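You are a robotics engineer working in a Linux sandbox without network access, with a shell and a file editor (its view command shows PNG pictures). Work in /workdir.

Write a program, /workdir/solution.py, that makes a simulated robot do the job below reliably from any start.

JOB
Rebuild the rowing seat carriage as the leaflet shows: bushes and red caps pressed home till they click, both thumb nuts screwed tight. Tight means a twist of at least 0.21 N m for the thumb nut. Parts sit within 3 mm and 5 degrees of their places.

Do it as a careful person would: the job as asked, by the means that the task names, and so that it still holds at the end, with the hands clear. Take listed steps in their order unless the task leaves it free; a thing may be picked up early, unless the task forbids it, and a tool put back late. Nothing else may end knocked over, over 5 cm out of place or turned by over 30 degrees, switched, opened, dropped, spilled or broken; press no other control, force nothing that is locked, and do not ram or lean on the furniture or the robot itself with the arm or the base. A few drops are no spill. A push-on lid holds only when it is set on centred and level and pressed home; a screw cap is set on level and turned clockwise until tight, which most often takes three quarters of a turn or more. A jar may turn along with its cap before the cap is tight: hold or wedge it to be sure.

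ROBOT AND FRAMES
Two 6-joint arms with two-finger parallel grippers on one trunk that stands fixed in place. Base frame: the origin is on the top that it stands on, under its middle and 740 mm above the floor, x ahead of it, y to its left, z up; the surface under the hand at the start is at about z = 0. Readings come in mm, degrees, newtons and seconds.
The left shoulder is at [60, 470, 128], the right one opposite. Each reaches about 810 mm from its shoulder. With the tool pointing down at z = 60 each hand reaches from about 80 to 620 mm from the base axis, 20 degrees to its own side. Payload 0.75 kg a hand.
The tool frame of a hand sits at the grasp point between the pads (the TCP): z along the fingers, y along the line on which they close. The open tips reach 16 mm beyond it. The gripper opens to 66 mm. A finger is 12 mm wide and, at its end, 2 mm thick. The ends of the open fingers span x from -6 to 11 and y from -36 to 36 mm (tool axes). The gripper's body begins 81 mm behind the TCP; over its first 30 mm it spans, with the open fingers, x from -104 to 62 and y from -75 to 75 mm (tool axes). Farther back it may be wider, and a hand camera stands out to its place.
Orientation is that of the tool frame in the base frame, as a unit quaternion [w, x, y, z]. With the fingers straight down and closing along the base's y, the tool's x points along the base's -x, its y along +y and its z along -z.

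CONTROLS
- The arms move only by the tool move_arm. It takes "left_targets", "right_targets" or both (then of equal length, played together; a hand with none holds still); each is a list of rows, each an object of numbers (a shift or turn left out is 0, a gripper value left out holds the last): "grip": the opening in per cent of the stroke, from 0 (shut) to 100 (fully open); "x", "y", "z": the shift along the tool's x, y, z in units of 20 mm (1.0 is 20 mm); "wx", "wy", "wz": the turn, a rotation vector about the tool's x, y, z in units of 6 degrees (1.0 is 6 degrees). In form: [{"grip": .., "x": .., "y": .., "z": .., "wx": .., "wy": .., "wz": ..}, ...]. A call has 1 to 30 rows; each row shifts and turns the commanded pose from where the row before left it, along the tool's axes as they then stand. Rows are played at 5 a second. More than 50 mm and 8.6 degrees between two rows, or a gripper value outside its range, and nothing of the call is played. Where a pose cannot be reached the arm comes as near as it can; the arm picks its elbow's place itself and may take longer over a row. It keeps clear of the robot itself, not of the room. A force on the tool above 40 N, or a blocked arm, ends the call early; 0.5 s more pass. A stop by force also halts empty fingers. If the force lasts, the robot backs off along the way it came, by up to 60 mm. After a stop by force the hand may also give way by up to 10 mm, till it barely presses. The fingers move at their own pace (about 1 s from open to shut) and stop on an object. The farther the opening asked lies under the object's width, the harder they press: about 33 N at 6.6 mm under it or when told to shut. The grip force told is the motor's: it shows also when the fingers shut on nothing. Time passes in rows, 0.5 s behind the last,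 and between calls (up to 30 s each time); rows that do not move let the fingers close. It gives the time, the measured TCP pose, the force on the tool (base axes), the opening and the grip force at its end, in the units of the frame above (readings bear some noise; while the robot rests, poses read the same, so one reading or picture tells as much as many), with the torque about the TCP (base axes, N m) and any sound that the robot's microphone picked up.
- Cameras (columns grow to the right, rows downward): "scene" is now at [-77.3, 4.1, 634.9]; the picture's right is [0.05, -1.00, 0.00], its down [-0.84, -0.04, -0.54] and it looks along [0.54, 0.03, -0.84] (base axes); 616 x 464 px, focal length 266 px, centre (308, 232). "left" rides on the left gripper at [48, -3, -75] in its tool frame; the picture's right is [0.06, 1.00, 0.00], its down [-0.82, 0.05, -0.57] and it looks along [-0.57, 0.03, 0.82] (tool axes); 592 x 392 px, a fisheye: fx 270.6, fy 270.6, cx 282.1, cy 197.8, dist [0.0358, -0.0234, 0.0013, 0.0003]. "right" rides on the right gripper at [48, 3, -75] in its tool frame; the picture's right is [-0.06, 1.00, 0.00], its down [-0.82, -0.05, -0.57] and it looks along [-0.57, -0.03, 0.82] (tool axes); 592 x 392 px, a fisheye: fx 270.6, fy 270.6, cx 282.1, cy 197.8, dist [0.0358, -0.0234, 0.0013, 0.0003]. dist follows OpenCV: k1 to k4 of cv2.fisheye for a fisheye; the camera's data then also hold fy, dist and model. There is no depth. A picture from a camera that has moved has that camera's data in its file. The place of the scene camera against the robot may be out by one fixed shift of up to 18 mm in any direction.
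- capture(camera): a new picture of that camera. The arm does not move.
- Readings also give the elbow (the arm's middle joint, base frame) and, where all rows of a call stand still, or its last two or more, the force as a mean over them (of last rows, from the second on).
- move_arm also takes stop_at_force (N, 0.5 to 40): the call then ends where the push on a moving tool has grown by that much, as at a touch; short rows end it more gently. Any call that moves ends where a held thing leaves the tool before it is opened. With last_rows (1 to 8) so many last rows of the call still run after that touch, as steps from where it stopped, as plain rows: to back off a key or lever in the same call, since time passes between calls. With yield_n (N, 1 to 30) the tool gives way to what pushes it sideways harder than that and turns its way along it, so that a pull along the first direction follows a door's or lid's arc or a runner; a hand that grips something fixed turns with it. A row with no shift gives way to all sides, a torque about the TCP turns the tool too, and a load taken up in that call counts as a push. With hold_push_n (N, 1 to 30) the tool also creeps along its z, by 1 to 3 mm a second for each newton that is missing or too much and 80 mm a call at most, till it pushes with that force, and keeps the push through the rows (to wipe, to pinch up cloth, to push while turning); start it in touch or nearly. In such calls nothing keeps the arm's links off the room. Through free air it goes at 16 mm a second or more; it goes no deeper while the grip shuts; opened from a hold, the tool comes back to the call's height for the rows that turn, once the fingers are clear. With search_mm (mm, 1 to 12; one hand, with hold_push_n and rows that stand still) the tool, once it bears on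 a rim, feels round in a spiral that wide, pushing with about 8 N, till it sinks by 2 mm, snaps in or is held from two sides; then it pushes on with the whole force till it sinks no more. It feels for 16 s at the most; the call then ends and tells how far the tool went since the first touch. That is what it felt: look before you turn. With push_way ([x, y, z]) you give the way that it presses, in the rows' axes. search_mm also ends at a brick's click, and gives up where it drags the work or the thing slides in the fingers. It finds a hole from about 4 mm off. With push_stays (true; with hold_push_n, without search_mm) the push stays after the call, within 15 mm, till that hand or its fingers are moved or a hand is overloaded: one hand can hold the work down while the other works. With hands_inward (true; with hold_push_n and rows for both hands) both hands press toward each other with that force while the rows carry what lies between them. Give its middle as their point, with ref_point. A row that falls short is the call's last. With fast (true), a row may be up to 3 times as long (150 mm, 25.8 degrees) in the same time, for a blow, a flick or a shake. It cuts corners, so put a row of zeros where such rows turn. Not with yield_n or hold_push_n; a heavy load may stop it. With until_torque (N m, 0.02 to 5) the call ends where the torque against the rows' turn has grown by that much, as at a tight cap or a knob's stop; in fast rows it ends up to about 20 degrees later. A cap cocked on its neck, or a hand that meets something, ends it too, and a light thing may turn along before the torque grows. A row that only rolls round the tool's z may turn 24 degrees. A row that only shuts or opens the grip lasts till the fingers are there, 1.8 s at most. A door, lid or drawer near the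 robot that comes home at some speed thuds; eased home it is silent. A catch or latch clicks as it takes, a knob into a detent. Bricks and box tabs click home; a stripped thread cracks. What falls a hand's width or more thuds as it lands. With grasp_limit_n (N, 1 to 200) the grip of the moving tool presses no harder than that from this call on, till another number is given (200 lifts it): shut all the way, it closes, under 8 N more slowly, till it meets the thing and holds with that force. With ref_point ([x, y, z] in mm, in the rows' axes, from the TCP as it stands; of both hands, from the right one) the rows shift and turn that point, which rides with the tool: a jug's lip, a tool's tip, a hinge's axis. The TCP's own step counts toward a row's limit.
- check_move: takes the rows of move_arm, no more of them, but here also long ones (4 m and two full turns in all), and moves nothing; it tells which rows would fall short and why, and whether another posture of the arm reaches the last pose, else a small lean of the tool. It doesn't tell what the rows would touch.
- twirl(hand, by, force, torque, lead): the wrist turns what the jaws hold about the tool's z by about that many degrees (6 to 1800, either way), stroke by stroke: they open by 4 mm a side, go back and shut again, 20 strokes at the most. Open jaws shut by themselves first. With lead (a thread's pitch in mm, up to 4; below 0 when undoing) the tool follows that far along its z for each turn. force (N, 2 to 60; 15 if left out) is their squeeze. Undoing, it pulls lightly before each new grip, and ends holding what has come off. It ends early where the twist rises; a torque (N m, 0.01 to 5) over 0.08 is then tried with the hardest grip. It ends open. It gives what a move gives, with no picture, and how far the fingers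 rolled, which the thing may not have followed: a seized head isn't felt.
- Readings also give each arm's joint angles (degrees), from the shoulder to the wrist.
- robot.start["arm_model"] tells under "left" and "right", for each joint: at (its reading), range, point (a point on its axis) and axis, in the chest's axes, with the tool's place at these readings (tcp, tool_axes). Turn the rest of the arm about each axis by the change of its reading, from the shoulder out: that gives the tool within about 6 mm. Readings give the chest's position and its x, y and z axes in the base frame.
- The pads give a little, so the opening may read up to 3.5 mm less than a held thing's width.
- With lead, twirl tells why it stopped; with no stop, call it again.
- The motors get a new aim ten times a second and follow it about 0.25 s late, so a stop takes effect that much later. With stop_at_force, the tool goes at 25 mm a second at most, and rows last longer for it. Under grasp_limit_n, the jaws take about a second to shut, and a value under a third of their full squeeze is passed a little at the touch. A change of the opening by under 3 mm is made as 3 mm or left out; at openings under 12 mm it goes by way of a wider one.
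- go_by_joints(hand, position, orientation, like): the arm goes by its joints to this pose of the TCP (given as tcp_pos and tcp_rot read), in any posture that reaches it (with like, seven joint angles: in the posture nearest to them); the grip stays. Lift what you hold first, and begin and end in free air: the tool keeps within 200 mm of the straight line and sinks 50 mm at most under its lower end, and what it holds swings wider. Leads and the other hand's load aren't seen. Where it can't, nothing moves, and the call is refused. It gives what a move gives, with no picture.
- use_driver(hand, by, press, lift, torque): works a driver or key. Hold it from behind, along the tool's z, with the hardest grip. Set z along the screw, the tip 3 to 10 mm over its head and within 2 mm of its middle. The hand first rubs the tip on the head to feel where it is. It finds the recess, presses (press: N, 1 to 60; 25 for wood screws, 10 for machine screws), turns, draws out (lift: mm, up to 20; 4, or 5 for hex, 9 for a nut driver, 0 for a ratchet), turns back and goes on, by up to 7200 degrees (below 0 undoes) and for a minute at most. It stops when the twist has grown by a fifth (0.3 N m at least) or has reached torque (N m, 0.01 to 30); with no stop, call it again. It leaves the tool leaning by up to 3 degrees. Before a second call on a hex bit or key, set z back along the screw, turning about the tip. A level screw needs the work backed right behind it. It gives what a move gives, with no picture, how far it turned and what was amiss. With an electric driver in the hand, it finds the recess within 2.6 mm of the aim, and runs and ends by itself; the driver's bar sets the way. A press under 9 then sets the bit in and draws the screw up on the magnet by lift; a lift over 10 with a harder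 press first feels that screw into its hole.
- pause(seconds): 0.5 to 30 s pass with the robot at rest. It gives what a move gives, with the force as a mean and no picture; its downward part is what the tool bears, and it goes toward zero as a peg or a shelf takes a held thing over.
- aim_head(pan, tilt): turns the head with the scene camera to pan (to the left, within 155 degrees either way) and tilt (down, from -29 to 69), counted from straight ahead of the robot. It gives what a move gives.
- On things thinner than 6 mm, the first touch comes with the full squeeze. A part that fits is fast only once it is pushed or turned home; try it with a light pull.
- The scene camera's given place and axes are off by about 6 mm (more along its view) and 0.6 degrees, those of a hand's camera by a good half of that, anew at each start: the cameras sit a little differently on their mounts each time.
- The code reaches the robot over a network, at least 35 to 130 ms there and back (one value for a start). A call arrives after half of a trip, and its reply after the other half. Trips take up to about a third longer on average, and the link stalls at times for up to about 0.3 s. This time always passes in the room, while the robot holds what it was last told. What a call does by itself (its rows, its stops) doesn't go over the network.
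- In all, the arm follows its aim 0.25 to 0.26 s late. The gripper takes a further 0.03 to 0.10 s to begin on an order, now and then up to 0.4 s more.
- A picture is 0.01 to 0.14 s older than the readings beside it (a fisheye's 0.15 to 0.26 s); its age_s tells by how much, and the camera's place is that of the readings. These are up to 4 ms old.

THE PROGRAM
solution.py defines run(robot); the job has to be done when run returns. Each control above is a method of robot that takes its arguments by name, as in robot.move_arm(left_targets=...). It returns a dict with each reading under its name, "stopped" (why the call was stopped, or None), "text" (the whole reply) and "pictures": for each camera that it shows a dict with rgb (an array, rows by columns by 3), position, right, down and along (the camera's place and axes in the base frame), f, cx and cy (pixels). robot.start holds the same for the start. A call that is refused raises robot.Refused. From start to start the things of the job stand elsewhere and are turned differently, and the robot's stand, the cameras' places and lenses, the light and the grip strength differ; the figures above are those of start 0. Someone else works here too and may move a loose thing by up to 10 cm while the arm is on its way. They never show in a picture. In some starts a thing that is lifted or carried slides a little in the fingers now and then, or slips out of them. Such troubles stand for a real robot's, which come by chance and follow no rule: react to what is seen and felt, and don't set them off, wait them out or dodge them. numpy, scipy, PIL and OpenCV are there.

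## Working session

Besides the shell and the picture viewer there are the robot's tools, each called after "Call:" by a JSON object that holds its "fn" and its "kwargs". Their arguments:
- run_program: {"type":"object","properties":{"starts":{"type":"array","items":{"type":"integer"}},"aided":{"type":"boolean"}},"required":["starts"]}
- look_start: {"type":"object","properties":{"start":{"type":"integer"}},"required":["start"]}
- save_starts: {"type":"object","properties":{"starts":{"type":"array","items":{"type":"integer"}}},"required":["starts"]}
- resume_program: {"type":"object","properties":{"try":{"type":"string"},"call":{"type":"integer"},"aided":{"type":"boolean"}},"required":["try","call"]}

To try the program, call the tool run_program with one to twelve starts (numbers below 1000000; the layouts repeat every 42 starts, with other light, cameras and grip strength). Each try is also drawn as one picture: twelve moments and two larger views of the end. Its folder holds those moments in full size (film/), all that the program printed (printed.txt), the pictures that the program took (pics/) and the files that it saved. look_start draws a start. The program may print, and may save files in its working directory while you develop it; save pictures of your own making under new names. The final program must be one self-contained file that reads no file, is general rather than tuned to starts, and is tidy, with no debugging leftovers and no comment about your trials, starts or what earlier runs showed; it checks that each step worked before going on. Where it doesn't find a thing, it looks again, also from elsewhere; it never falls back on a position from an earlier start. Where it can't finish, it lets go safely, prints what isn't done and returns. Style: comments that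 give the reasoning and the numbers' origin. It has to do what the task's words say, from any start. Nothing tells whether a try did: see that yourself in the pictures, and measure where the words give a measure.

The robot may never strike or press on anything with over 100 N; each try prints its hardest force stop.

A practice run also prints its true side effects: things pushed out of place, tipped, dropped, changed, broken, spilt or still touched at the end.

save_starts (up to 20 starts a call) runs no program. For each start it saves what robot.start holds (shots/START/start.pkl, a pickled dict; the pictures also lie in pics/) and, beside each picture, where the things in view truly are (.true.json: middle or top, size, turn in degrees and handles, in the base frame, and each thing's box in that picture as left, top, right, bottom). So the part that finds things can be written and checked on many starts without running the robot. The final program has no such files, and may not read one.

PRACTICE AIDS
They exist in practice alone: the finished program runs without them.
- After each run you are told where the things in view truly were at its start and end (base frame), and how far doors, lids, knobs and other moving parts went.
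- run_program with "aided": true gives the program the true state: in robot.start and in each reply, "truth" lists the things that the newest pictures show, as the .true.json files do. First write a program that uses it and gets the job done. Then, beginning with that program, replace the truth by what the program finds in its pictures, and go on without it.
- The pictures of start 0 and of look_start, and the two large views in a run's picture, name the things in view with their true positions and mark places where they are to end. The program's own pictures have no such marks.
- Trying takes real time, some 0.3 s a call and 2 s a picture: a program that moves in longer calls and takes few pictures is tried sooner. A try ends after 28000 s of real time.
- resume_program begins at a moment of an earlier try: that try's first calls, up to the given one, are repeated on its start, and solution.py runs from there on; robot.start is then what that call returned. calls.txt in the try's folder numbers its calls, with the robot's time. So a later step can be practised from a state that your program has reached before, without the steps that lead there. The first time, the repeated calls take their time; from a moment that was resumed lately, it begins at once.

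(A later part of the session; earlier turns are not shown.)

```bash
cd /workdir; cat src/30_arm.py
```

```text
# ------------------------------------------------------------------ the gripper

STROKE = 66.0
TIP = 16.4      # the fingertips' reach beyond the TCP
PAD_X = 2.5     # the middle of a fingertip's width, along the tool's x

# Sections through a finger, measured in the hand cameras' pictures: z, the span in x,
# and how far its inner and outer face lie outside half the opening.
FINGER = np.array([[TIP, -2, 8, 0, 2.5], [-25, -17, 18, 4, 20], [-44, -25, 26, 6, 27],
                   [-58, -27, 25, 7, 28], [-81, -22, 22, 7, 28]])


def finger_corners(width, side):
    return np.array([[x, side * (width / 2 + y), z]
                     for z, *spans in FINGER for x in spans[:2] for y in spans[2:]])


@cache
def gripper_points(width):
    """Points on the fingers and the gripper's body, dense enough that no pin fits between them."""
    points = []
    for z in np.arange(TIP, -81, -7.5):
        x0, x1, inner, outer = (np.interp(-z, -FINGER[:, 0], FINGER[:, column]) for column in range(1, 5))
        points += [[x, side * (width / 2 + y), z] for side in (-1, 1)
                   for x in np.linspace(x0, x1, int((x1 - x0) / 13) + 2)
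                   for y in np.linspace(inner, outer, int((outer - inner) / 13) + 2)]
    # The rail, the two cameras and the wrist.
    for xs, ys, zs in (((-22, 0, 22), np.linspace(-75, 75, 7), (-81, -111)), ((38, 62), (-15, 15), (-68, -100)),
                       ((-104, -80, -55), (-35, 0, 35), (-92, -135)), ((-40, 40), (-40, 40), (-160, -220))):
        points += [[x, y, z] for x in xs for y in ys for z in zs]
    return np.array(points, float)


def leaning(yaw, tilt=0.0):
    """Tool axes for fingers that point down, tilted toward the heading yaw, and close across it."""
    return turn(Z * yaw) @ turn(Y * (180 - tilt))


def finger_edges(width):
    """The sharp edges of both fingers that stand out against the table in the hand's camera."""
    edges = []
    for side in (-1, 1):
        near, far, root, back, knuckle = (
            [x, side * (width / 2 + y), z] for x, y, z in
            [(7.69, -0.1, 16.44), (-1.94, -0.14, 16.44), (-24.95, 6.27, -46.7),
             (7.69, 2.32, 16.44), (14.81, 17.33, -18.8)])
        edges += [straight(near, far, -side * Y, 1.8), straight(far, root, -side * Y),
                  straight(back, knuckle, X + side * Y, 2.8)]
    return joined(edges)


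def nominal_mount(hand):
    """Pose of a hand's camera in the tool frame: the stated one, with its usual decimals."""
    side = 1 if hand == "right" else -1
    axes = np.array([[-0.0597 * side, 0.9982, -0.0002 * side], [-0.8168, -0.0489 * side, -0.5748],
                     [-0.5738, -0.0342 * side, 0.8183]]).T
    return pose([48, 2.9 * side, -74.7], Rotation.from_matrix(axes).as_matrix())


# ------------------------------------------------------------------ the arms

def read_pose(reading, hand):
    w, x, y, z = reading[hand + "_tcp_rot"]
    return pose(reading[hand + "_tcp_pos"], Rotation.from_quat([x, y, z, w]).as_matrix())


class Chain:
    """Kinematics of one arm, elbow up.

    Its angles: azimuth, the upper arm's lean from the vertical, elbow, forearm
    roll, wrist pitch, tool roll.
    """

    NEAR = 90.0     # the wrist keeps this far from the shoulder's upright axis, where the azimuth would flip

    def __init__(self, start, hand):
        model = {key: np.array(value, float) for key, value in start["arm_model"][hand].items()}
        real = model["range"][:, 1] > model["range"][:, 0]
        points, axes = model["point"][real] + start["chest position"], model["axis"][real]
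        tcp = model["tcp"] + start["chest position"]
        self.shoulder = points[1]
        self.upper, self.fore, self.hand = length(np.diff([*points[[1, 2, 4]], tcp], axis=0))
        angles = self.angles(pose(tcp, model["tool_axes"].T))
        across = turn(Z * angles[0]) @ Y
        own_axes = [Z, across, across, points[4] - points[2], across, tcp - points[4]]
        signs = np.sign((axes * own_axes).sum(1))
        ends = angles[:, None] + signs[:, None] * (model["range"][real] - model["at"][real, None])
        self.low, self.high = ends.min(1), ends.max(1)
        # Stay clear of the stretched elbow and the straight wrist, where small moves need large turns,
        # and leave the tool some roll for corrections.
        self.low[2], self.low[4] = 14, 12
        self.low[5], self.high[5] = -166, 166

    def links(self, angles):
        """The elbow's and the wrist's place, and the tool's axes."""
        forearm = turn(Z * angles[0]) @ turn(Y * (angles[1] + angles[2]))
        elbow = self.shoulder + self.upper * (forearm @ turn(-Y * angles[2]))[:, 2]
        return (elbow, elbow + self.fore * forearm[:, 2],
                forearm @ turn(Z * angles[3]) @ turn(Y * angles[4]) @ turn(Z * angles[5]))

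    def pose(self, angles):
        _, wrist, axes = self.links(angles)
        return pose(wrist + self.hand * axes[:, 2], axes)

    def angles(self, tool):
        """The angles for a pose; out of reach, the arm is stretched toward it."""
        wrist = tool[:3, 3] - self.hand * tool[:3, 2] - self.shoulder
        cosine = (wrist @ wrist - self.upper ** 2 - self.fore ** 2) / (2 * self.upper * self.fore)
        elbow = np.arccos(np.clip(cosine, -1, 1))
        lean = (np.arctan2(length(wrist[:2]), wrist[2])
                - np.arctan2(self.fore * np.sin(elbow), self.upper + self.fore * np.cos(elbow)))
        azimuth, lean, elbow = heading(wrist), np.degrees(lean), np.degrees(elbow)
        rest = (turn(Z * azimuth) @ turn(Y * (lean + elbow))).T @ tool[:3, :3]
        return np.array([azimuth, lean, elbow, heading(rest[:2, 2]), off_upright(rest[:, 2]),
                         heading([-rest[2, 0], rest[2, 1]])])

    def drawn_in(self, tool):
        """The level shift along the arm that brings a pose within reach."""
        wrist = tool[:3, 3] - self.hand * tool[:3, 2] - self.shoulder
        reach = (self.upper + self.fore) * np.cos(np.radians(self.low[2] / 2 + 2))
        out = length(wrist[:2])
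        return unit(wrist * [1, 1, 0]) * (np.clip(out, self.NEAR + 15, np.sqrt(max(reach ** 2 - wrist[2] ** 2, 4e4))) - out)

    def slack(self, angles):
        """The least distance of any joint from the end of its range, with 4 mm of the wrist's way as a degree."""
        out = np.sin(np.radians(np.cumsum(angles[1:3]))) @ [self.upper, self.fore]
        return min(*(angles - self.low), *(self.high - angles), (out - self.NEAR) / 4)

    def levers(self, angles):
        """The tool's level distance from the shoulder and the elbow, in 500 and 300 mm."""
        upper, fore, hand = np.sin(np.radians(np.cumsum(angles[[1, 2, 4]]))) * [self.upper, self.fore, self.hand]
        return np.array([(upper + fore + hand) / 500, (fore + hand) / 300])


class Belief:
    """One Gaussian belief about the frame's place and about the errors of arms and cameras."""

    # The spread of each quantity before anything is seen, from the robot's description.
    SHARED = {"frame": [30, 30, 8], "scene": [9, 9, 11, 0.6, 0.6, 0.6]}
    PER_ARM = {"joints": [1.5, 2, 2, 2.5, 2.5, 2.5], "base": [3, 3, 3, 0.2, 0.2, 0], "sag": [0.5, 0.5],
               "play": [0.1] * 6, "mount": [2.7, 2.1, 3.5, 0.3, 0.3, 0.3], "drift": [0.6] * 3 + [0.2] * 3}

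    def __init__(self):
        spreads = dict(self.SHARED)
        spreads.update({(hand, name): spread for hand in ("left", "right") for name, spread in self.PER_ARM.items()})
        ends = np.cumsum([len(spread) for spread in spreads.values()])
        self.at = {key: slice(end - len(spread), end) for (key, spread), end in zip(spreads.items(), ends)}
        self.spread = np.concatenate(list(spreads.values())).astype(float)
        self.mean, self.cov = np.zeros(ends[-1]), np.diag(self.spread ** 2)

    def forget(self, key, kept):
        """Let a quantity fade back toward its prior."""
        at = self.at[key]
        self.mean[at] *= kept
        self.cov[at] *= kept
        self.cov[:, at] *= kept
        self.cov[at, at] += np.diag((1 - kept ** 2) * self.spread[at] ** 2)

    def loosen(self, key, spread):
        self.cov[self.at[key], self.at[key]] += np.diag(np.square(spread))

    def frame(self, state=None):
        x, y, yaw = (self.mean if state is None else state)[self.at["frame"]]
        return pose([x, y, 0], turn(Z * yaw))


class Arm:
    """One arm: where its tool truly is, and how to bring it somewhere despite sag and friction."""

    # A joint comes to rest short of its command by about this much friction, and gravity
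    # adds this much at the shoulder and the elbow for each unit of Chain.levers.
    FRICTION = np.array([0.26, 0.5, 0.38, 0.15, 0.08, 0.25])
    SAG = np.array([1.1, 0.48])

    def __init__(self, robot, hand, belief):
        self.robot, self.hand, self.belief = robot, hand, belief
        self.chain, self.mount0 = Chain(robot.start, hand), nominal_mount(hand)
        self.stated_mount = invert(read_pose(robot.start, hand)) @ View(robot.start["pictures"][hand]).pose
        self.reading = robot.start
        self.clicked = False                    # whether a click was heard since this was last cleared
        self.angles = self.chain.angles(read_pose(robot.start, hand))
        self.command = read_pose(robot.start, hand)     # the commanded pose, which rows are relative to,
        self.sure = False                               # and whether it is known exactly
        self.way = np.zeros(6)                  # the way in which each joint moved last
        # Each joint's lag as (offset, friction), refined from where its moves end.
        self.lag = np.c_[np.zeros(6), self.FRICTION]
        self.lag_cov = np.array([np.diag([0.15 ** 2, (0.3 * band) ** 2]) for band in self.FRICTION])
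        self.bias = np.zeros(6)                 # what is left of the lag in the present posture

    @property
    def width(self):
        return self.reading[self.hand + "_width"]

    def tool(self, angles=None, state=None):
        """The tool's true pose when the joints read these angles."""
        angles = self.angles if angles is None else angles
        state = self.belief.mean if state is None else state
        joints, base, sag, play, drift = (state[self.belief.at[self.hand, name]]
                                          for name in ("joints", "base", "sag", "play", "drift"))
        true = angles + joints + play * self.way
        true[1:3] += sag * self.chain.levers(angles)
        foot = pose(self.chain.shoulder)
        return nudge(nudge(foot, base) @ invert(foot) @ self.chain.pose(true), drift)

    def mount(self, state=None):
        return nudge(self.mount0, (self.belief.mean if state is None else state)[self.belief.at[self.hand, "mount"]])

    def camera(self, state=None):
        return self.tool(state=state) @ self.mount(state)

    def solve(self, goal, rounds=4):
        """The joint readings at which the tool truly has this pose."""
        angles = self.chain.angles(goal)
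        for _ in range(rounds):
            angles = self.chain.angles(goal @ invert(self.tool(angles)) @ self.chain.pose(angles))
        return angles

    def note(self, reading):
        angles = self.chain.angles(read_pose(reading, self.hand))
        change = angles - self.angles
        # What the model leaves unexplained changes over some 20 degrees of the large joints.
        self.belief.forget((self.hand, "drift"), 0.97 * np.exp(-length(change / [20, 20, 20, 40, 40, 90])))
        self.reading, self.angles = reading, angles
        self.clicked |= bool(re.search(r"heard:.*(snap|click)", reading["text"]))

    def trailing(self, angles):
        """How far the joints come to rest beyond their commands."""
        lag = self.bias + self.lag[:, 0] - self.way * self.lag[:, 1]
        lag[1:3] += self.SAG * self.chain.levers(angles)
        return lag

    def jump(self, angles):
        """Go by the joints, which also makes the commanded pose known."""
        self.way = np.where(abs(angles - self.angles) > 0.7, np.sign(angles - self.angles), 0)
        self.bias[:] = 0
        goal = self.chain.pose(angles - self.trailing(angles))
        x, y, z, w = Rotation.from_matrix(goal[:3, :3]).as_quat()
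        try:
            self.note(self.robot.go_by_joints(hand=self.hand, position=goal[:3, 3].tolist(), orientation=[w, x, y, z],
                                              like=list(self.reading[self.hand + "_joint angles"])))
            self.command, self.sure = goal, not self.reading["stopped"]
        except self.robot.Refused:
            say("   jump refused", angles)  #DEV
            self.sure = False

    def lose_command(self):
        """After a stop or a push of its own, the robot takes the measured pose for its command."""
        self.command, self.sure = read_pose(self.reading, self.hand), False

    def rows_to(self, goal):
        """Rows that take the command to this pose; a row may hold 50 mm and 8.6 degrees."""
        step = step_to(goal, self.command)
        count = int(max(length(step[:3]) / 49, length(step[3:]) / 8.4)) + 1
        rows = []
        for _ in range(count):
            own = (step.reshape(2, 3) / count) @ self.command[:3, :3] / [[20], [6]]
            rows.append(dict(zip(("x", "y", "z", "wx", "wy", "wz"), own.ravel().tolist())))
            self.command = nudge(self.command, step / count)
        return rows

    def play(self, rows, **options):
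        """Send rows, 30 at a time; True if all were played."""
        for first in range(0, len(rows), 30):
            self.note(self.robot.move_arm(**{self.hand + "_targets": rows[first:first + 30]}, **options))
            if self.reading["stopped"] or "hold_push_n" in options:
                self.lose_command()
            if self.reading["stopped"]:
                return False
        return True

    def follow(self, path, opening=None, free=True, **options):
        """Move the joints through these readings, one a row, and let them settle."""
        rows, line, at, run = [], [self.command], self.angles, np.zeros(6)
        aim = self.chain.angles(self.command)
        for angles in path:
            moves = abs(angles - at) > 0.04
            way = np.where(moves, np.sign(angles - at), self.way)
            run = np.where(way == self.way, run, 0) + abs(angles - at) * moves
            self.way, at = way, np.where(moves, angles, at)
            aim = np.where(moves, at - self.trailing(at), aim)
            rows += self.rows_to(self.chain.pose(aim))
            line += [nudge(line[-1], t * step_to(self.command, line[-1])) for t in np.linspace(0.2, 1, 5)]
        rows.append({})
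        if opening is not None:
            rows[0]["grip"] = float(np.clip(100 * opening / STROKE, 0, 100))
        played = self.play(rows, **options)
        if not played and "row's line" in self.reading["stopped"]:
            # After a touch the command goes back along its line until the tool barely presses.
            barely = self.chain.pose(self.angles - self.trailing(self.angles))
            self.command = min(line, key=lambda command: length(command[:3, 3] - barely[:3, 3]))
        if played and free and abs(self.angles - at).max() > 5:
            say("   fell short", self.angles - at, at, self.reading["text"][-300:])  #DEV
            self.lose_command()
        if played and free and self.sure:
            for joint in np.flatnonzero((run > 2) & (at[2] > 35)):
                effect = np.array([1, -self.way[joint]])
                gain = self.lag_cov[joint] @ effect
                gain /= effect @ gain + (0.05 + 0.25 * self.FRICTION[joint]) ** 2
                self.lag[joint] += gain * np.clip(self.angles[joint] - at[joint], -0.5, 0.5)
                self.lag_cov[joint] += 0.02 ** 2 * np.diag([1, 0.2]) - np.outer(gain, effect @ self.lag_cov[joint])
        return played

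    def swing(self, stations, **options):
        """Move through joint readings, evenly in between, with a soft start and stop."""
        stations = np.array([self.angles, *stations])
        self.bias[:] = 0
        cost = [0.0]
        for a, b in zip(stations, stations[1:]):
            shift = length(np.diff([self.chain.pose(a + t * (b - a))[:3, 3] for t in (0, 0.5, 1)], axis=0)).sum()
            spin = length(step_to(self.chain.pose(b), self.chain.pose(a))[3:])
            cost.append(cost[-1] + max(shift / 40, spin / 7.5, abs(b - a).max() / 7.5, 1e-3))
        times = np.linspace(0, 1, int(cost[-1]) + 4)[1:]
        done = np.cumsum(np.minimum(np.minimum(np.arange(len(times)), np.arange(len(times))[::-1]) + 0.5, 2))
        path = np.array([np.interp(done / done[-1] * cost[-1], cost, joint) for joint in stations.T]).T
        return self.follow(path, **options)

    def slide(self, goal, pace=15.0, **options):
        """Move the tool straight to a true pose, at most pace mm a row."""
        here = self.tool()
        step = step_to(goal, here)
        count = int(max(length(step[:3]) / pace, length(step[3:]) / 5)) + 2
        done = np.cumsum(np.r_[np.ones(count - 1), 0.4])
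        return self.follow([self.solve(nudge(here, step * t)) for t in done / done[-1]], **options)

    def picture(self):
        """A view from this hand's camera, with the fingers marked as hiding the room."""
        view = View(self.robot.capture(camera=self.hand)["pictures"][self.hand])
        # The arm creeps on a little after a move; the picture tells the readings that go with it.
        self.angles = self.chain.angles(view.pose @ invert(self.stated_mount))
        view.pose = self.camera()
        for side in (-1, 1):
            corners = finger_corners(self.width, side)[:-4]
            between = (corners[:, None] + corners[None]) / 2
            pixels = view.pixels(carry(invert(self.mount()), between.reshape(-1, 3)))
            # The fingers' roots and the gripper's body fill the picture's lower corners.
            view.cover(np.vstack([pixels, view.centre + [side * 300, 200], [pixels[pixels[:, 1].argmax(), 0], 400]]))
        return view

    def find_fingers(self, picture):
        """Learn how the camera sits on the hand from the fingers in its picture."""
        view, edges, belief = View(picture), finger_edges(self.width), self.belief

        def place_of(state):
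            return invert(self.mount(state))

        dark = -np.log(view.rgb.mean(-1) + 25)
        start = search_edges(view, edges, place_of, belief.mean, belief.cov, dark, (5, 4, 3, 2))
        fit = fit_edges(view, lambda _: edges, place_of, belief.mean, belief.cov, (4, 3, 2, 1.5), to_lighter, start)
        if fit.share > 0.6:
            belief.mean, belief.cov = fit.state, fit.cov
        return fit.share > 0.6
```

```bash
cd /workdir; cat src/40_things.py src/45_parts.py src/47_plate.py
```

```text
# ------------------------------------------------------------------ shapes
# Each has a hull of points, and tells the signed distance of points given in its own axes.

class Box:
    def __init__(self, low, high):
        self.low, self.high = np.array(low, float), np.array(high, float)
        self.hull = np.array(list(product(*zip(self.low, self.high))))

    def distance(self, points):
        beyond = np.maximum(self.low - points, points - self.high)
        return length(np.maximum(beyond, 0)) + np.minimum(beyond.max(-1), 0)


class Post:
    def __init__(self, radius, height):
        self.radius, self.height = radius, height
        self.hull = np.vstack([radius * spokes(10) + z * Z for z in (0, height)])

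    def distance(self, points):
        beyond = np.stack([length(points[..., :2]) - self.radius, abs(points[..., 2] - self.height / 2) - self.height / 2], -1)
        return length(np.maximum(beyond, 0)) + np.minimum(beyond.max(-1), 0)


# ------------------------------------------------------------------ the frame
# Sizes were measured in close pictures. The frame's axes: origin on the table under
# its middle, x toward the side of the thick axles, y along its length.

DECK = 28.0                                     # top of the frame's plate
DECK_HALF = np.array([59.6, 95.6])              # where grey meets the tray's wood
TRAY_HALF = np.array([73.0, 109.0])
# Below the height "smooth" nothing on a pin can catch a part.
Pin = namedtuple("Pin", "x y radius top smooth")
AXLES = [Pin(13.5, side * 70.0, 6.0, 101.5, 87.0) for side in (1, -1)]
THIN_PINS = [Pin(-36.5, side * 36.0, 4.0, 104.5, 99.0) for side in (1, -1)]
ALL_PINS = Pin(0.0, 0.0, 0.0, 104.5, 96.0)      # the side plate goes over all four at once


def rectangle(half, height):
    corners = np.array([[1, 1], [-1, 1], [-1, -1], [1, -1], [1, 1]]) * half
    return joined([straight([*a, height], [*b, height], [*unit(a + b), 0]) for a, b in zip(corners, corners[1:])])


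DECK_EDGES = rectangle(DECK_HALF, DECK)

# The part of the table that the arms can reach, as a grid of 4 mm cells.
CELL = 4.0
CORNER = np.array([-120.0, -640.0])
GROUND = np.stack(np.meshgrid(*map(np.arange, CORNER, [760, 640], [CELL] * 2), [0.0], indexing="ij"), -1)[:, :, 0]
IN_REACH = np.hypot(GROUND[..., 0] - 60, abs(GROUND[..., 1]) - 470) < 730


def greyness(view):
    return ramp(-view.tones[..., :2].sum(-1), 0.12, 0.3)


def brownness(view):
    return ramp(view.tones[..., 0], 0.04, 0.14) * ramp(view.tones[..., 1], -0.1, 0)


def best_rectangle(layers, yaws):
    """Place and yaw of the best match of (map, half size, rim only, weight) layers on the grid."""
    offsets = np.stack(np.mgrid[-35:36, -35:36], -1) * CELL
    best = -np.inf, None, None
    for yaw in yaws:
        local, score = abs(offsets @ turn(Z * yaw)[:2, :2]), 0
        for image, half, rim, weight in layers:
            inside = (half - local).min(-1)
            kernel = ((inside > 0) & (inside < (rim or np.inf))).astype(np.float32)
            score = score + weight * cv2.filter2D(image, -1, kernel / kernel.sum(), borderType=cv2.BORDER_CONSTANT)
        cell = np.unravel_index(score.argmax(), score.shape)
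        if score[cell] > best[0]:
            best = score[cell], GROUND[cell][:2], yaw
    return best


def spot_frame(view):
    """Rough place and yaw of the frame: a grey plate in a brown rim. None if there is none."""
    pixels = view.project(GROUND + Z * DECK)
    grey, brown = sample(greyness(view), pixels), sample(brownness(view), pixels)
    score, place, yaw = best_rectangle([(grey, DECK_HALF, 0, 1), (brown - grey, TRAY_HALF, 13, 1)], range(-90, 90, 6))
    return np.r_[place, yaw] if score > 1.0 else None


# ------------------------------------------------------------------ the round parts

class Kind(Post):
    """A kind of round part. Its axes: origin in the middle of its underside, z up its bore.

    profile lists (radius, height) from within the bore, over the underside, up the outside and in over the top.
    holds tells how high the fingertips take it when it stands upright and, unless both ends are alike,
    upside down. side is how far its axis is off upright when it lies, flutes the depth of a knob's eight hollows.
    """

    def __init__(self, name, tint, holds, profile, side=90.0, flutes=0.0):
        self.name, self.tint, self.holds, self.side, self.flutes = name, tint, holds, side, flutes
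        self.profile = np.array(profile, float)
        super().__init__(*self.profile.max(0))
        self.outside = self.profile[self.profile[:, 1].argmin() + 1:self.profile[:, 1].argmax() + 1]
        self.reversible = len(holds) == 1
        self.widths = 2 * (self.outside[:, 0].min() + 0.8), 2 * self.radius
        self.opening = 2 * self.radius + 12     # of the fingers that are to take it
        hollow = flutes * abs(np.sin(np.arange(48) * np.pi / 6)) ** 1.5 * (self.profile[:, :1] > 10)
        self.mesh = (self.profile[:, :1] - hollow)[..., None] * spokes(48) + self.profile[:, None, 1:] * Z
        self.round_way = np.roll(self.mesh, -1, 1) - self.mesh
        self.rims = self.mesh + self.round_way / 2
        self.normals = unit(np.cross(self.round_way[1:] + self.round_way[:-1], np.diff(self.rims, axis=0)))

    def rise(self, axis):
        """How high its middle is above the surface on which it rests with this axis."""
        return (self.profile[:, 0] * length(axis[:2]) - (self.profile[:, 1] - self.height / 2) * axis[2]).max()

    def contains(self, points):
        """Whether points lie well within the part's material."""
        radius = np.interp(points[..., 2], self.outside[:, 1], self.outside[:, 0] - self.flutes, 0, 0)
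        off_axis, off_middle = length(points[..., :2]), abs(points[..., 2] - self.height / 2)
        return (off_axis < radius - 0.2) & (off_axis > self.profile[-1, 0] + 0.3) & (off_middle < self.height / 2 - 0.9)

    def edges(self, place):
        """The outline and the dark mouth of the bore, for a camera in which the part has this pose."""
        eye = invert(place)[:3, 3]
        facing = ((eye - self.rims[:-1]) * self.normals).sum(-1) > 0
        folds = facing[:-1] != facing[1:]
        folds[0] = facing[1]
        if self.profile[-1, 0] > 0:
            folds[-1] = facing[-2]
        found = [Edges(self.rims[1:-1][folds], unit(self.round_way[1:-1][folds]),
                       (self.normals[:-1] + self.normals[1:])[folds])]
        for i, j in np.argwhere((facing != np.roll(facing, 1, 1)) & (np.diff(self.profile[:, 1]) > 3)[:, None]):
            found.append(straight(self.mesh[i, j], self.mesh[i + 1, j],
                                  self.normals[i, j] + self.normals[i, j - 1], 2.5, 1))
        edges = joined(found)
        toward = edges.points[:, None] + np.geomspace(1, 70, 14)[:, None] * unit(eye - edges.points)[:, None]
        return Edges(*(part[~self.contains(toward).any(1)] for part in edges))


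def bored(low_bore, outside, high_bore=0.0):
    """A profile from its outside and its bores; their mouths have a chamfer of 0.8 mm."""
    top = outside[-1][1]
    mouth = [(high_bore + 0.8, top), (high_bore, top - 0.8), (high_bore, top - 2)] if high_bore else [(0, top)]
    return [(low_bore, 2), (low_bore, 0.8), (low_bore + 0.8, 0), *outside, *mouth]


def tube(outer, bore, height):
    return bored(bore, [(outer - 0.8, 0), (outer, 0.8), (outer, height - 0.8), (outer - 0.8, height)], bore)


RING = Kind("spacer ring", "black", [1.5], tube(11, 6.5, 8))
SEAT_ROLLER = Kind("seat roller", "white", [28, 28],
                   bored(6.5, [(24.2, 0), (24.8, 0.8), (23, 6), (23, 44), (24.8, 49), (24.2, 49.7)], 9.9))
BUSH = Kind("bronze bush", "bronze", [9, 8.5],
            bored(6.5, [(8.2, 0), (9, 0.8), (9, 12), (13.3, 12.01), (14, 12.7), (14, 15.3), (13.3, 16)], 6.5), side=67)
GUIDE_ROLLER = Kind("guide roller", "blue", [7], tube(15.5, 4.5, 22))
SLEEVE = Kind("spacer sleeve", "black", [22], tube(8, 4.5, 40))
NUT = Kind("thumb nut", "black", [13, 1.5], bored(4, [(7, 0), (7, 13), (15, 13.01), (15, 25)]), side=58, flutes=1.4)
CAP = Kind("push cap", "red", [4, 4], bored(4, [(9, 0), (9, 13.5), (6.5, 16)]))
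KINDS = [RING, SEAT_ROLLER, BUSH, GUIDE_ROLLER, SLEEVE, NUT, CAP]


def likeness(view, tint):
    """From 0 to 1, how much each pixel has a part's colour."""
    red, yellow, light = cv2.split(view.tones)
    warm = red + yellow
    if tint == "grey":
        return greyness(view) * ramp(light, -1.3, -0.9)
    if tint == "blue":
        return ramp(-warm, 0.55, 0.95)
    if tint == "red":
        return ramp(red, 0.2, 0.45) * ramp(red - yellow, 0.2, 0.45)
    if tint == "bronze":
        return ramp(yellow + 0.3 * np.clip(-light, 0, 1), 0.2, 0.45) * ramp(yellow - red, -0.15, 0)
    if tint == "white":
        return ramp(0.2 * light - warm, 0.1, 0.25) * ramp(light, -0.55, -0.2) * ramp(-warm, 1.0, 0.8)
    return ramp(-light - 0.6 * np.clip(warm, -0.5, 0.5), 0.35, 0.75) * ramp(abs(warm + 0.15), 0.75, 0.55)


def match(view, like, kind, middles, axis=Z):
    """How well a part would fit the picture at each of these places: its colour within, and not without."""
    sight = middles - view.pose[:3, 3]
    # The margin is a pixel, or the change in size that 8 mm of error in range would make.
    margin = np.maximum(1.1 * length(sight) / view.focal[0], 1 + 8 * kind.radius / length(sight) / 2)[:, None, None]
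    across = unit(np.cross(sight, axis + 1e-3 * X))
    ways = (spokes(14)[:, :1] * across[:, None] + spokes(14)[:, 1:2] * np.cross(across, unit(sight))[:, None])
    along = ways @ axis
    radial = ways - along[..., None] * axis
    profile = kind.outside - [0, kind.height / 2]
    extreme = profile[(length(radial)[..., None] * profile[:, 0] + along[..., None] * profile[:, 1]).argmax(-1)]
    rim = extreme[..., :1] * unit(radial) + extreme[..., 1:] * axis
    rim, ways = (np.hstack([a, (a + np.roll(a, 1, 1)) / 2]) for a in (rim, ways))
    inner, outer, around = (view.project(middles[:, None] + rim + k * margin * ways) for k in (-1, 1, 3))
    seen = sample(view.usable, inner) * sample(view.usable, outer)
    contrast = ((sample(like, inner) - sample(like, outer)) * seen).sum(1) / np.maximum(seen.sum(1), 20)
    # Parts rest on the table or the frame; their drawings in the leaflet and the things in the rack do not.
    return contrast * np.maximum(ramp(sample(view.table, around).mean(1), 0, 0.4), middles[:, 2] > DECK)


def spot(view, kind, ground, attitudes, least=0.35):
    """Parts of this kind that rest on the ground points with one of these sets of axes, as (score, pose)."""
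    like = likeness(view, kind.tint)
    rough = cv2.dilate(like * view.usable, np.ones((5, 5)))
    rises = [kind.rise(axes[:, 2]) * Z for axes in attitudes]
    probes = view.project(ground[:, None] + 0.8 * kind.height * Z + 0.7 * kind.radius * spokes(4))
    likely = sample(rough, probes).mean(1) > 0.5
    if len(attitudes) > 1:
        likely |= sample(rough, view.project(ground + rises[-1])) > 0.5
    # The leaflet, the floor and the robot are large patches of white or black; no part lies in the midst of one.
    wide = view.project(ground[:, None] + rises[0] + (kind.radius + kind.height / 2 + 8) * spokes(8))
    ground = ground[likely & (sample(like, wide).mean(1) < 0.6)]
    if not len(ground):
        return []
    scores = np.hstack([[match(view, like, kind, chunk + rise, axes[:, 2]) for axes, rise in zip(attitudes, rises)]
                        for chunk in np.array_split(ground, len(ground) // 2000 + 1)])
    fine = np.stack(np.meshgrid(*[np.arange(-3, 3.1, 0.75)] * 2, [0]), -1).reshape(-1, 3)
    found = []
    while scores.max() > 0.5 * least and len(found) < 8:
        near = length(ground - ground[scores.max(0).argmax()]) < 1.2 * kind.radius + 8
        options = []
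        for row in {0, *np.argsort(-scores[:, near].max(1))[:4]}:
            axes, middles = attitudes[row], ground[near][scores[row, near].argmax()] + rises[row] + fine
            refined = match(view, like, kind, middles, axes[:, 2])
            options.append((refined.max(), pose(middles[refined.argmax()] - axes[:, 2] * kind.height / 2, axes)))
        found.append(max(options, key=lambda option: option[0]))
        scores[:, near] = -1
    return [(score, place) for score, place in found if score > least]


def fit_part(view, eye, part, spread, pivot=None, reaches=(7, 5, 3, 2)):
    """Refine a part's pose for a camera at the pose eye. Gives the pose and the share of its edges that fit.

    The pose is uncertain by this spread of steps, which turn about the pivot or else the part's middle.
    """
    kind, centre = part.kind, pose(part.middle if pivot is None else pivot)
    held = invert(centre) @ part.place
    mean, cov = np.zeros(6), np.diag(np.square(spread, dtype=float))
    # A knob's flutes repeat every 45 degrees, so it is tried at three turns.
    turns = [np.r_[0, 0, 0, yaw * part.axis] for yaw in ((0, -15, 15) if kind.flutes else (0,))]

    def place_of(step):
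        return invert(eye) @ nudge(centre, step) @ held

    def best_from(start):
        return max((fit_edges(view, kind.edges, place_of, mean, cov, (*reaches[2:], 1.5), state=start + step)
                    for step in turns), key=merit)

    def merit(fit):
        return fit.share - 0.01 * np.square(fit.state / (np.array(spread) + 0.1)).sum()

    fit = best_from(mean)
    if fit.share < 0.8:
        start = search_edges(view, kind.edges(place_of(mean)), place_of, mean, cov, likeness(view, kind.tint), reaches)
        fit = max(fit, best_from(start), key=merit)
    keep("part", view, eye=eye, kind=kind.name, place=part.place, spread=spread, pivot=pivot, result=eye @ place_of(fit.state), share=fit.share)  #DEV
    return eye @ place_of(fit.state), fit.share * min(fit.count / 20, 1)


# ------------------------------------------------------------------ the side plate

class Plate:
    """The side plate. Its axes: origin in the middle of its underside, x toward the flange, y along its length."""

    name, tint, flutes = "side plate", "grey", 0
    half = np.array([59.0, 95.0])
    thickness, height, hole = 3.0, 22.0, 4.4
    widths, opening = (thickness, thickness), 17.0

    def __init__(self):
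        self.boxes = [Box([*-self.half, 0], [*self.half, self.thickness]),
                      Box([self.half[0] - self.thickness, -self.half[1], 0], [*self.half, self.height])]
        sheet = np.array(list(product(np.linspace(-1, 1, 7), np.linspace(-1, 1, 11), [0]))) * [*self.half, 0]
        self.hull = np.vstack([sheet, sheet[-11:] + self.height * Z])

    def distance(self, points):
        return np.minimum(*(box.distance(points) for box in self.boxes))

    def edges(self, place):
        """The outline and the holes, for a camera in which the plate has this pose."""
        eye, ring = invert(place)[:3, 3], spokes(14)
        found = [Edges([pin.x, pin.y, self.thickness] + self.hole * ring, np.cross(Z, ring), -ring)
                 for pin in AXLES + THIN_PINS]
        for box in self.boxes:
            for start, end in combinations(box.hull, 2):
                # Of the two faces that meet in an edge of the outline, one is seen and one is not.
                faces = np.where(start == box.high, 1, -1) * (start == end)
                if abs(faces).sum() == 2 and ((eye - start) * faces > 0).sum() == 1 and length(end - start) > 5:
                    found.append(straight(start, end, faces, 6, 3.5))
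        edges = joined(found)
        hidden = np.zeros(len(edges.points), bool)
        for box in self.boxes:
            entry, leave = np.sort([(end - edges.points) / (eye - edges.points + 1e-9) for end in (box.low, box.high)], 0)
            hidden |= np.maximum(entry.max(1), 0.002) < leave.min(1)
        return Edges(*(part[~hidden] for part in edges))


PLATE = Plate()
# Seen only from afar, the plate may have its flange on either side and lean on something.
ROUGH_PLATE = Box([*-PLATE.half - 8, -10], [*PLATE.half + 8, 45])


def spot_plate(view, where):
    """Rough place and yaw of a grey sheet with wood all round it, within the cells 'where'. None if there is none."""
    pixels = view.project(GROUND + 12 * Z)
    grey = sample(likeness(view, PLATE.tint) * view.usable, pixels) * where
    wood = sample(np.maximum(view.table, brownness(view)) * view.usable, pixels)
    score, place, yaw = best_rectangle([(grey - wood, PLATE.half, 0, 1), (wood - grey, PLATE.half + 18, 16, 1)],
                                       range(-90, 90, 6))
    return pose([*place, 9], turn(Z * yaw)) if score > 0.6 else None
```

```bash
cd /workdir; cat src/50_room.py
```

```text
# ------------------------------------------------------------------ what stands where

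class Part:
    """A part, its pose, how well it matched, and whether a hand's camera has just seen it."""

    def __init__(self, kind, place, score=1.0, close=False):
        self.kind, self.place, self.score, self.close = kind, place, score, close

    @property
    def middle(self):
        return carry(self.place, Z * self.kind.height / 2)

    @property
    def axis(self):
        return self.place[:3, 2]

    @property
    def lies(self):
        return abs(self.axis[2]) < 0.8

    @property
    def shape(self):
        return ROUGH_PLATE if self.kind is PLATE and not self.close else self.kind

    def end_for_end(self):
        """The pose of a round part that rests in the same place with its ends swapped."""
        axes = turn(180 * (Z if self.lies else self.place[:3, 0])) @ self.place[:3, :3]
        return pose(self.middle - axes[:, 2] * self.kind.height / 2, axes)


class Room:
    """The loose parts, the work so far, and a map of how high anything else on the table may be."""

    LEVEL = 5.0
    CEILING = 300.0

    def __init__(self, belief):
        self.belief = belief
        self.fitted = []        # Parts, in the frame's axes
        self.upset = set()      # the kinds of which a part may have fallen over
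        self.clear()

    def clear(self):
        self.loose = []         # Parts, in the base's axes
        self.heights = np.full(GROUND.shape[:2], self.CEILING)
        self.field = None

    @property
    def lid(self):
        """The side plate once it is fitted, else None."""
        return next((part for part in self.fitted if part.kind is PLATE), None)

    def on_frame(self, skip=None):
        """Pose and shape of the pins and the parts that show on them, but for one pin with its stack."""
        floor = self.lid.place[2, 3] if self.lid else DECK
        things = [(pose([pin.x, pin.y, floor]), Post(pin.radius, pin.top - floor)) for pin in AXLES + THIN_PINS]
        things += [(part.place, part.kind) for part in self.fitted if part is not self.lid and part.place[2, 3] >= floor]
        return [(self.belief.frame() @ place, shape) for place, shape in things
                if not isinstance(skip, Pin) or length(place[:2, 3] - skip[:2]) > 1]

    def things(self, skip=None, least_score=0.0):
        """Pose and shape of all that has a model, but for one loose part or one pin."""
        frame = self.belief.frame()
        things = [(frame, Box([*-TRAY_HALF, 0], [*TRAY_HALF, DECK])), *self.on_frame(skip)]
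        if self.lid:
            things += [(frame, Box([*-PLATE.half, 0], [*PLATE.half, self.lid.place[2, 3]])), (frame @ self.lid.place, PLATE)]
        return things + [(part.place, part.shape) for part in self.loose if part is not skip and part.score > least_score]

    @staticmethod
    def silhouettes(view, things):
        """For each of these things, pixels whose hull it fills."""
        hulls = [carry(place, shape.hull) for place, shape in things]
        return [view.project((points[:, None] + points) / 2).reshape(-1, 2) for points in hulls
                if (carry(invert(view.pose), points)[:, 2] > 0).all()]

    def carve(self, view, reach=np.inf, doubt=3):
        """Lower the map wherever this view sees the table through the air above a cell.

        doubt is how far, in pixels, the view's aim may be off.
        """
        table = (cv2.GaussianBlur(view.table, (0, 0), 0.8) > 0.4).astype(np.uint8)
        if self.field is None:
            self.clear_beyond_table(view, table)
        # What has a model of its own is not mapped.
        for pixels in self.silhouettes(view, self.things(least_score=0.55)):
            hull = cv2.convexHull(pixels.astype(np.int32))
            cv2.fillConvexPoly(table, hull, 1)
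            cv2.polylines(table, [hull], True, 1, 2 * doubt + 4)
        table = cv2.morphologyEx(table, cv2.MORPH_CLOSE, np.ones((3, 3)))
        table = cv2.erode(table * view.usable, cv2.getStructuringElement(cv2.MORPH_ELLIPSE, (2 * doubt + 1,) * 2))
        cells = np.nonzero((self.heights > 0) & (length(GROUND - view.pose[:3, 3]) < reach))
        points, heights = GROUND[cells], self.heights[cells]
        for level in np.arange(0, min(self.CEILING, view.pose[2, 3] - 20), self.LEVEL):
            open_cells = np.flatnonzero(heights > level)
            if len(open_cells):
                heights[open_cells[sample(table, view.project(points[open_cells] + Z * level)) > 0.5]] = level
        self.heights[cells] = heights
        if self.field is None:
            self.lean_leaflets(view)
        layers = [np.full(self.heights.shape, 99, np.float32)]
        for level in np.arange(0, self.CEILING + 1, self.LEVEL):
            free = (self.heights <= level).astype(np.uint8)
            outside, inside = (np.minimum(cv2.distanceTransform(mask, cv2.DIST_L2, 3), 25) for mask in (free, 1 - free))
            aside = CELL * (outside - inside)
            layers.append(np.minimum(np.clip(aside, -20, 99), np.maximum(layers[-1], -self.LEVEL) + self.LEVEL))
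        self.field = np.array(layers[1:])

    def clear_beyond_table(self, view, table):
        """The floor and the wall are no obstacles, though they do not look like the table."""
        top = cv2.morphologyEx((sample(table, view.project(GROUND)) > 0).astype(np.uint8), cv2.MORPH_OPEN, np.ones((7, 7)))
        cv2.fillConvexPoly(top, cv2.convexHull(cv2.findNonZero(top)), 1)
        self.top = cv2.erode(top, np.ones((11, 11)), borderValue=1) > 0
        self.heights[~self.top] = 0

    def lean_leaflets(self, view):
        """A leaflet leans back by 30 degrees, which no view from the front can show."""
        tall = (self.heights > 100) & (GROUND[..., 0] > self.belief.frame()[0, 3] + TRAY_HALF[0])
        dark = sample(ramp(view.tones[..., 2], -0.5, -0.9), view.project(GROUND))
        paper = (dark * tall).sum(0) < 0.25 * tall.sum(0)
        tall &= cv2.dilate(paper.astype(np.uint8), np.ones((21, 1))).ravel() > 0
        self.heights[tall] = np.minimum(self.heights, 5 + 2 * CELL * np.cumsum(tall, 0))[tall]

    def clearance(self, points, skip=None):
        """Distance of each point from everything but the table, up to 40 mm."""
        cells = np.clip(((points[..., :2] - CORNER) / CELL).round().astype(int), 0, np.array(GROUND.shape[:2]) - 1)
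        levels = np.clip(points[..., 2] // self.LEVEL, 0, len(self.field) - 1).astype(int)
        above = np.maximum(points[..., 2] - self.CEILING, 0)
        least = np.minimum(self.field[levels, cells[..., 0], cells[..., 1]] + above, 40)
        low, high = points.reshape(-1, 3).min(0) - 40, points.reshape(-1, 3).max(0) + 40
        for place, shape in self.things(skip):
            hull = carry(place, shape.hull)
            if (hull.max(0) > low).all() and (hull.min(0) < high).all():
                least = np.minimum(least, shape.distance(carry(invert(place), points)))
        return least

    def on_table(self, points):
        """Whether points of the grid lie well within the table's edge."""
        return (self.top & IN_REACH)[tuple(((points[..., :2] - CORNER) // CELL).astype(int).T)]

    def spare(self, kind):
        return (1 if kind is PLATE else 2) - sum(part.kind is kind for part in self.fitted)

    def notice(self, view, reach=np.inf):
        """Bring the list of loose round parts up to date with what this view shows."""
        eye = view.pose[:3, 3]
        ground = GROUND[(length(GROUND - eye) < reach) & IN_REACH]
        on_tray = (abs(carry(invert(self.belief.frame()), ground)[:, :2]) < TRAY_HALF - 4).all(1)
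        ground[on_tray, 2] = self.lid.place[2, 3] + PLATE.thickness if self.lid else DECK
        view = view.without(self.silhouettes(view, self.on_frame()))
        found = []
        for kind in filter(self.spare, KINDS):
            attitudes, where = [np.eye(3)], ~on_tray
            if kind in self.upset:
                # The outline tells a part's ends apart only where they differ in width.
                attitudes += [turn(Y * 180)] * (kind.side < 90)
                attitudes += [turn(Z * yaw) @ turn(Y * kind.side) for yaw in range(0, 360 if kind.side < 90 else 180, 15)]
                where = slice(None)
            found += [Part(kind, place, score, length(place[:3, 3] - eye) < 230)
                      for score, place in spot(view, kind, ground[where], attitudes)]
        seen = []
        for part in sorted(found, key=lambda part: -part.score):
            if all(length(part.middle[:2] - other.middle[:2]) > part.kind.radius + other.kind.radius for other in seen):
                seen.append(part)

        def still_possible(part):
            if any(length(part.middle[:2] - other.middle[:2]) < (30 if part.kind is other.kind else 18) for other in seen):
                return False
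            around = part.middle + (part.kind.radius + 12) * spokes(8)
            return length(part.middle - eye) > reach - 30 or sample(view.usable, view.project(around)).min() < 0.5

        known = [part for part in self.loose if part.kind is PLATE or still_possible(part)]
        for part in known:
            part.close &= part.kind is PLATE
        # A poor match beyond the number of parts that there are is something else.
        self.loose = []
        for part in sorted(seen + known, key=lambda part: -part.score):
            if part.score > 0.6 or sum(other.kind is part.kind for other in self.loose) <= self.spare(part.kind):
                self.loose.append(part)
```

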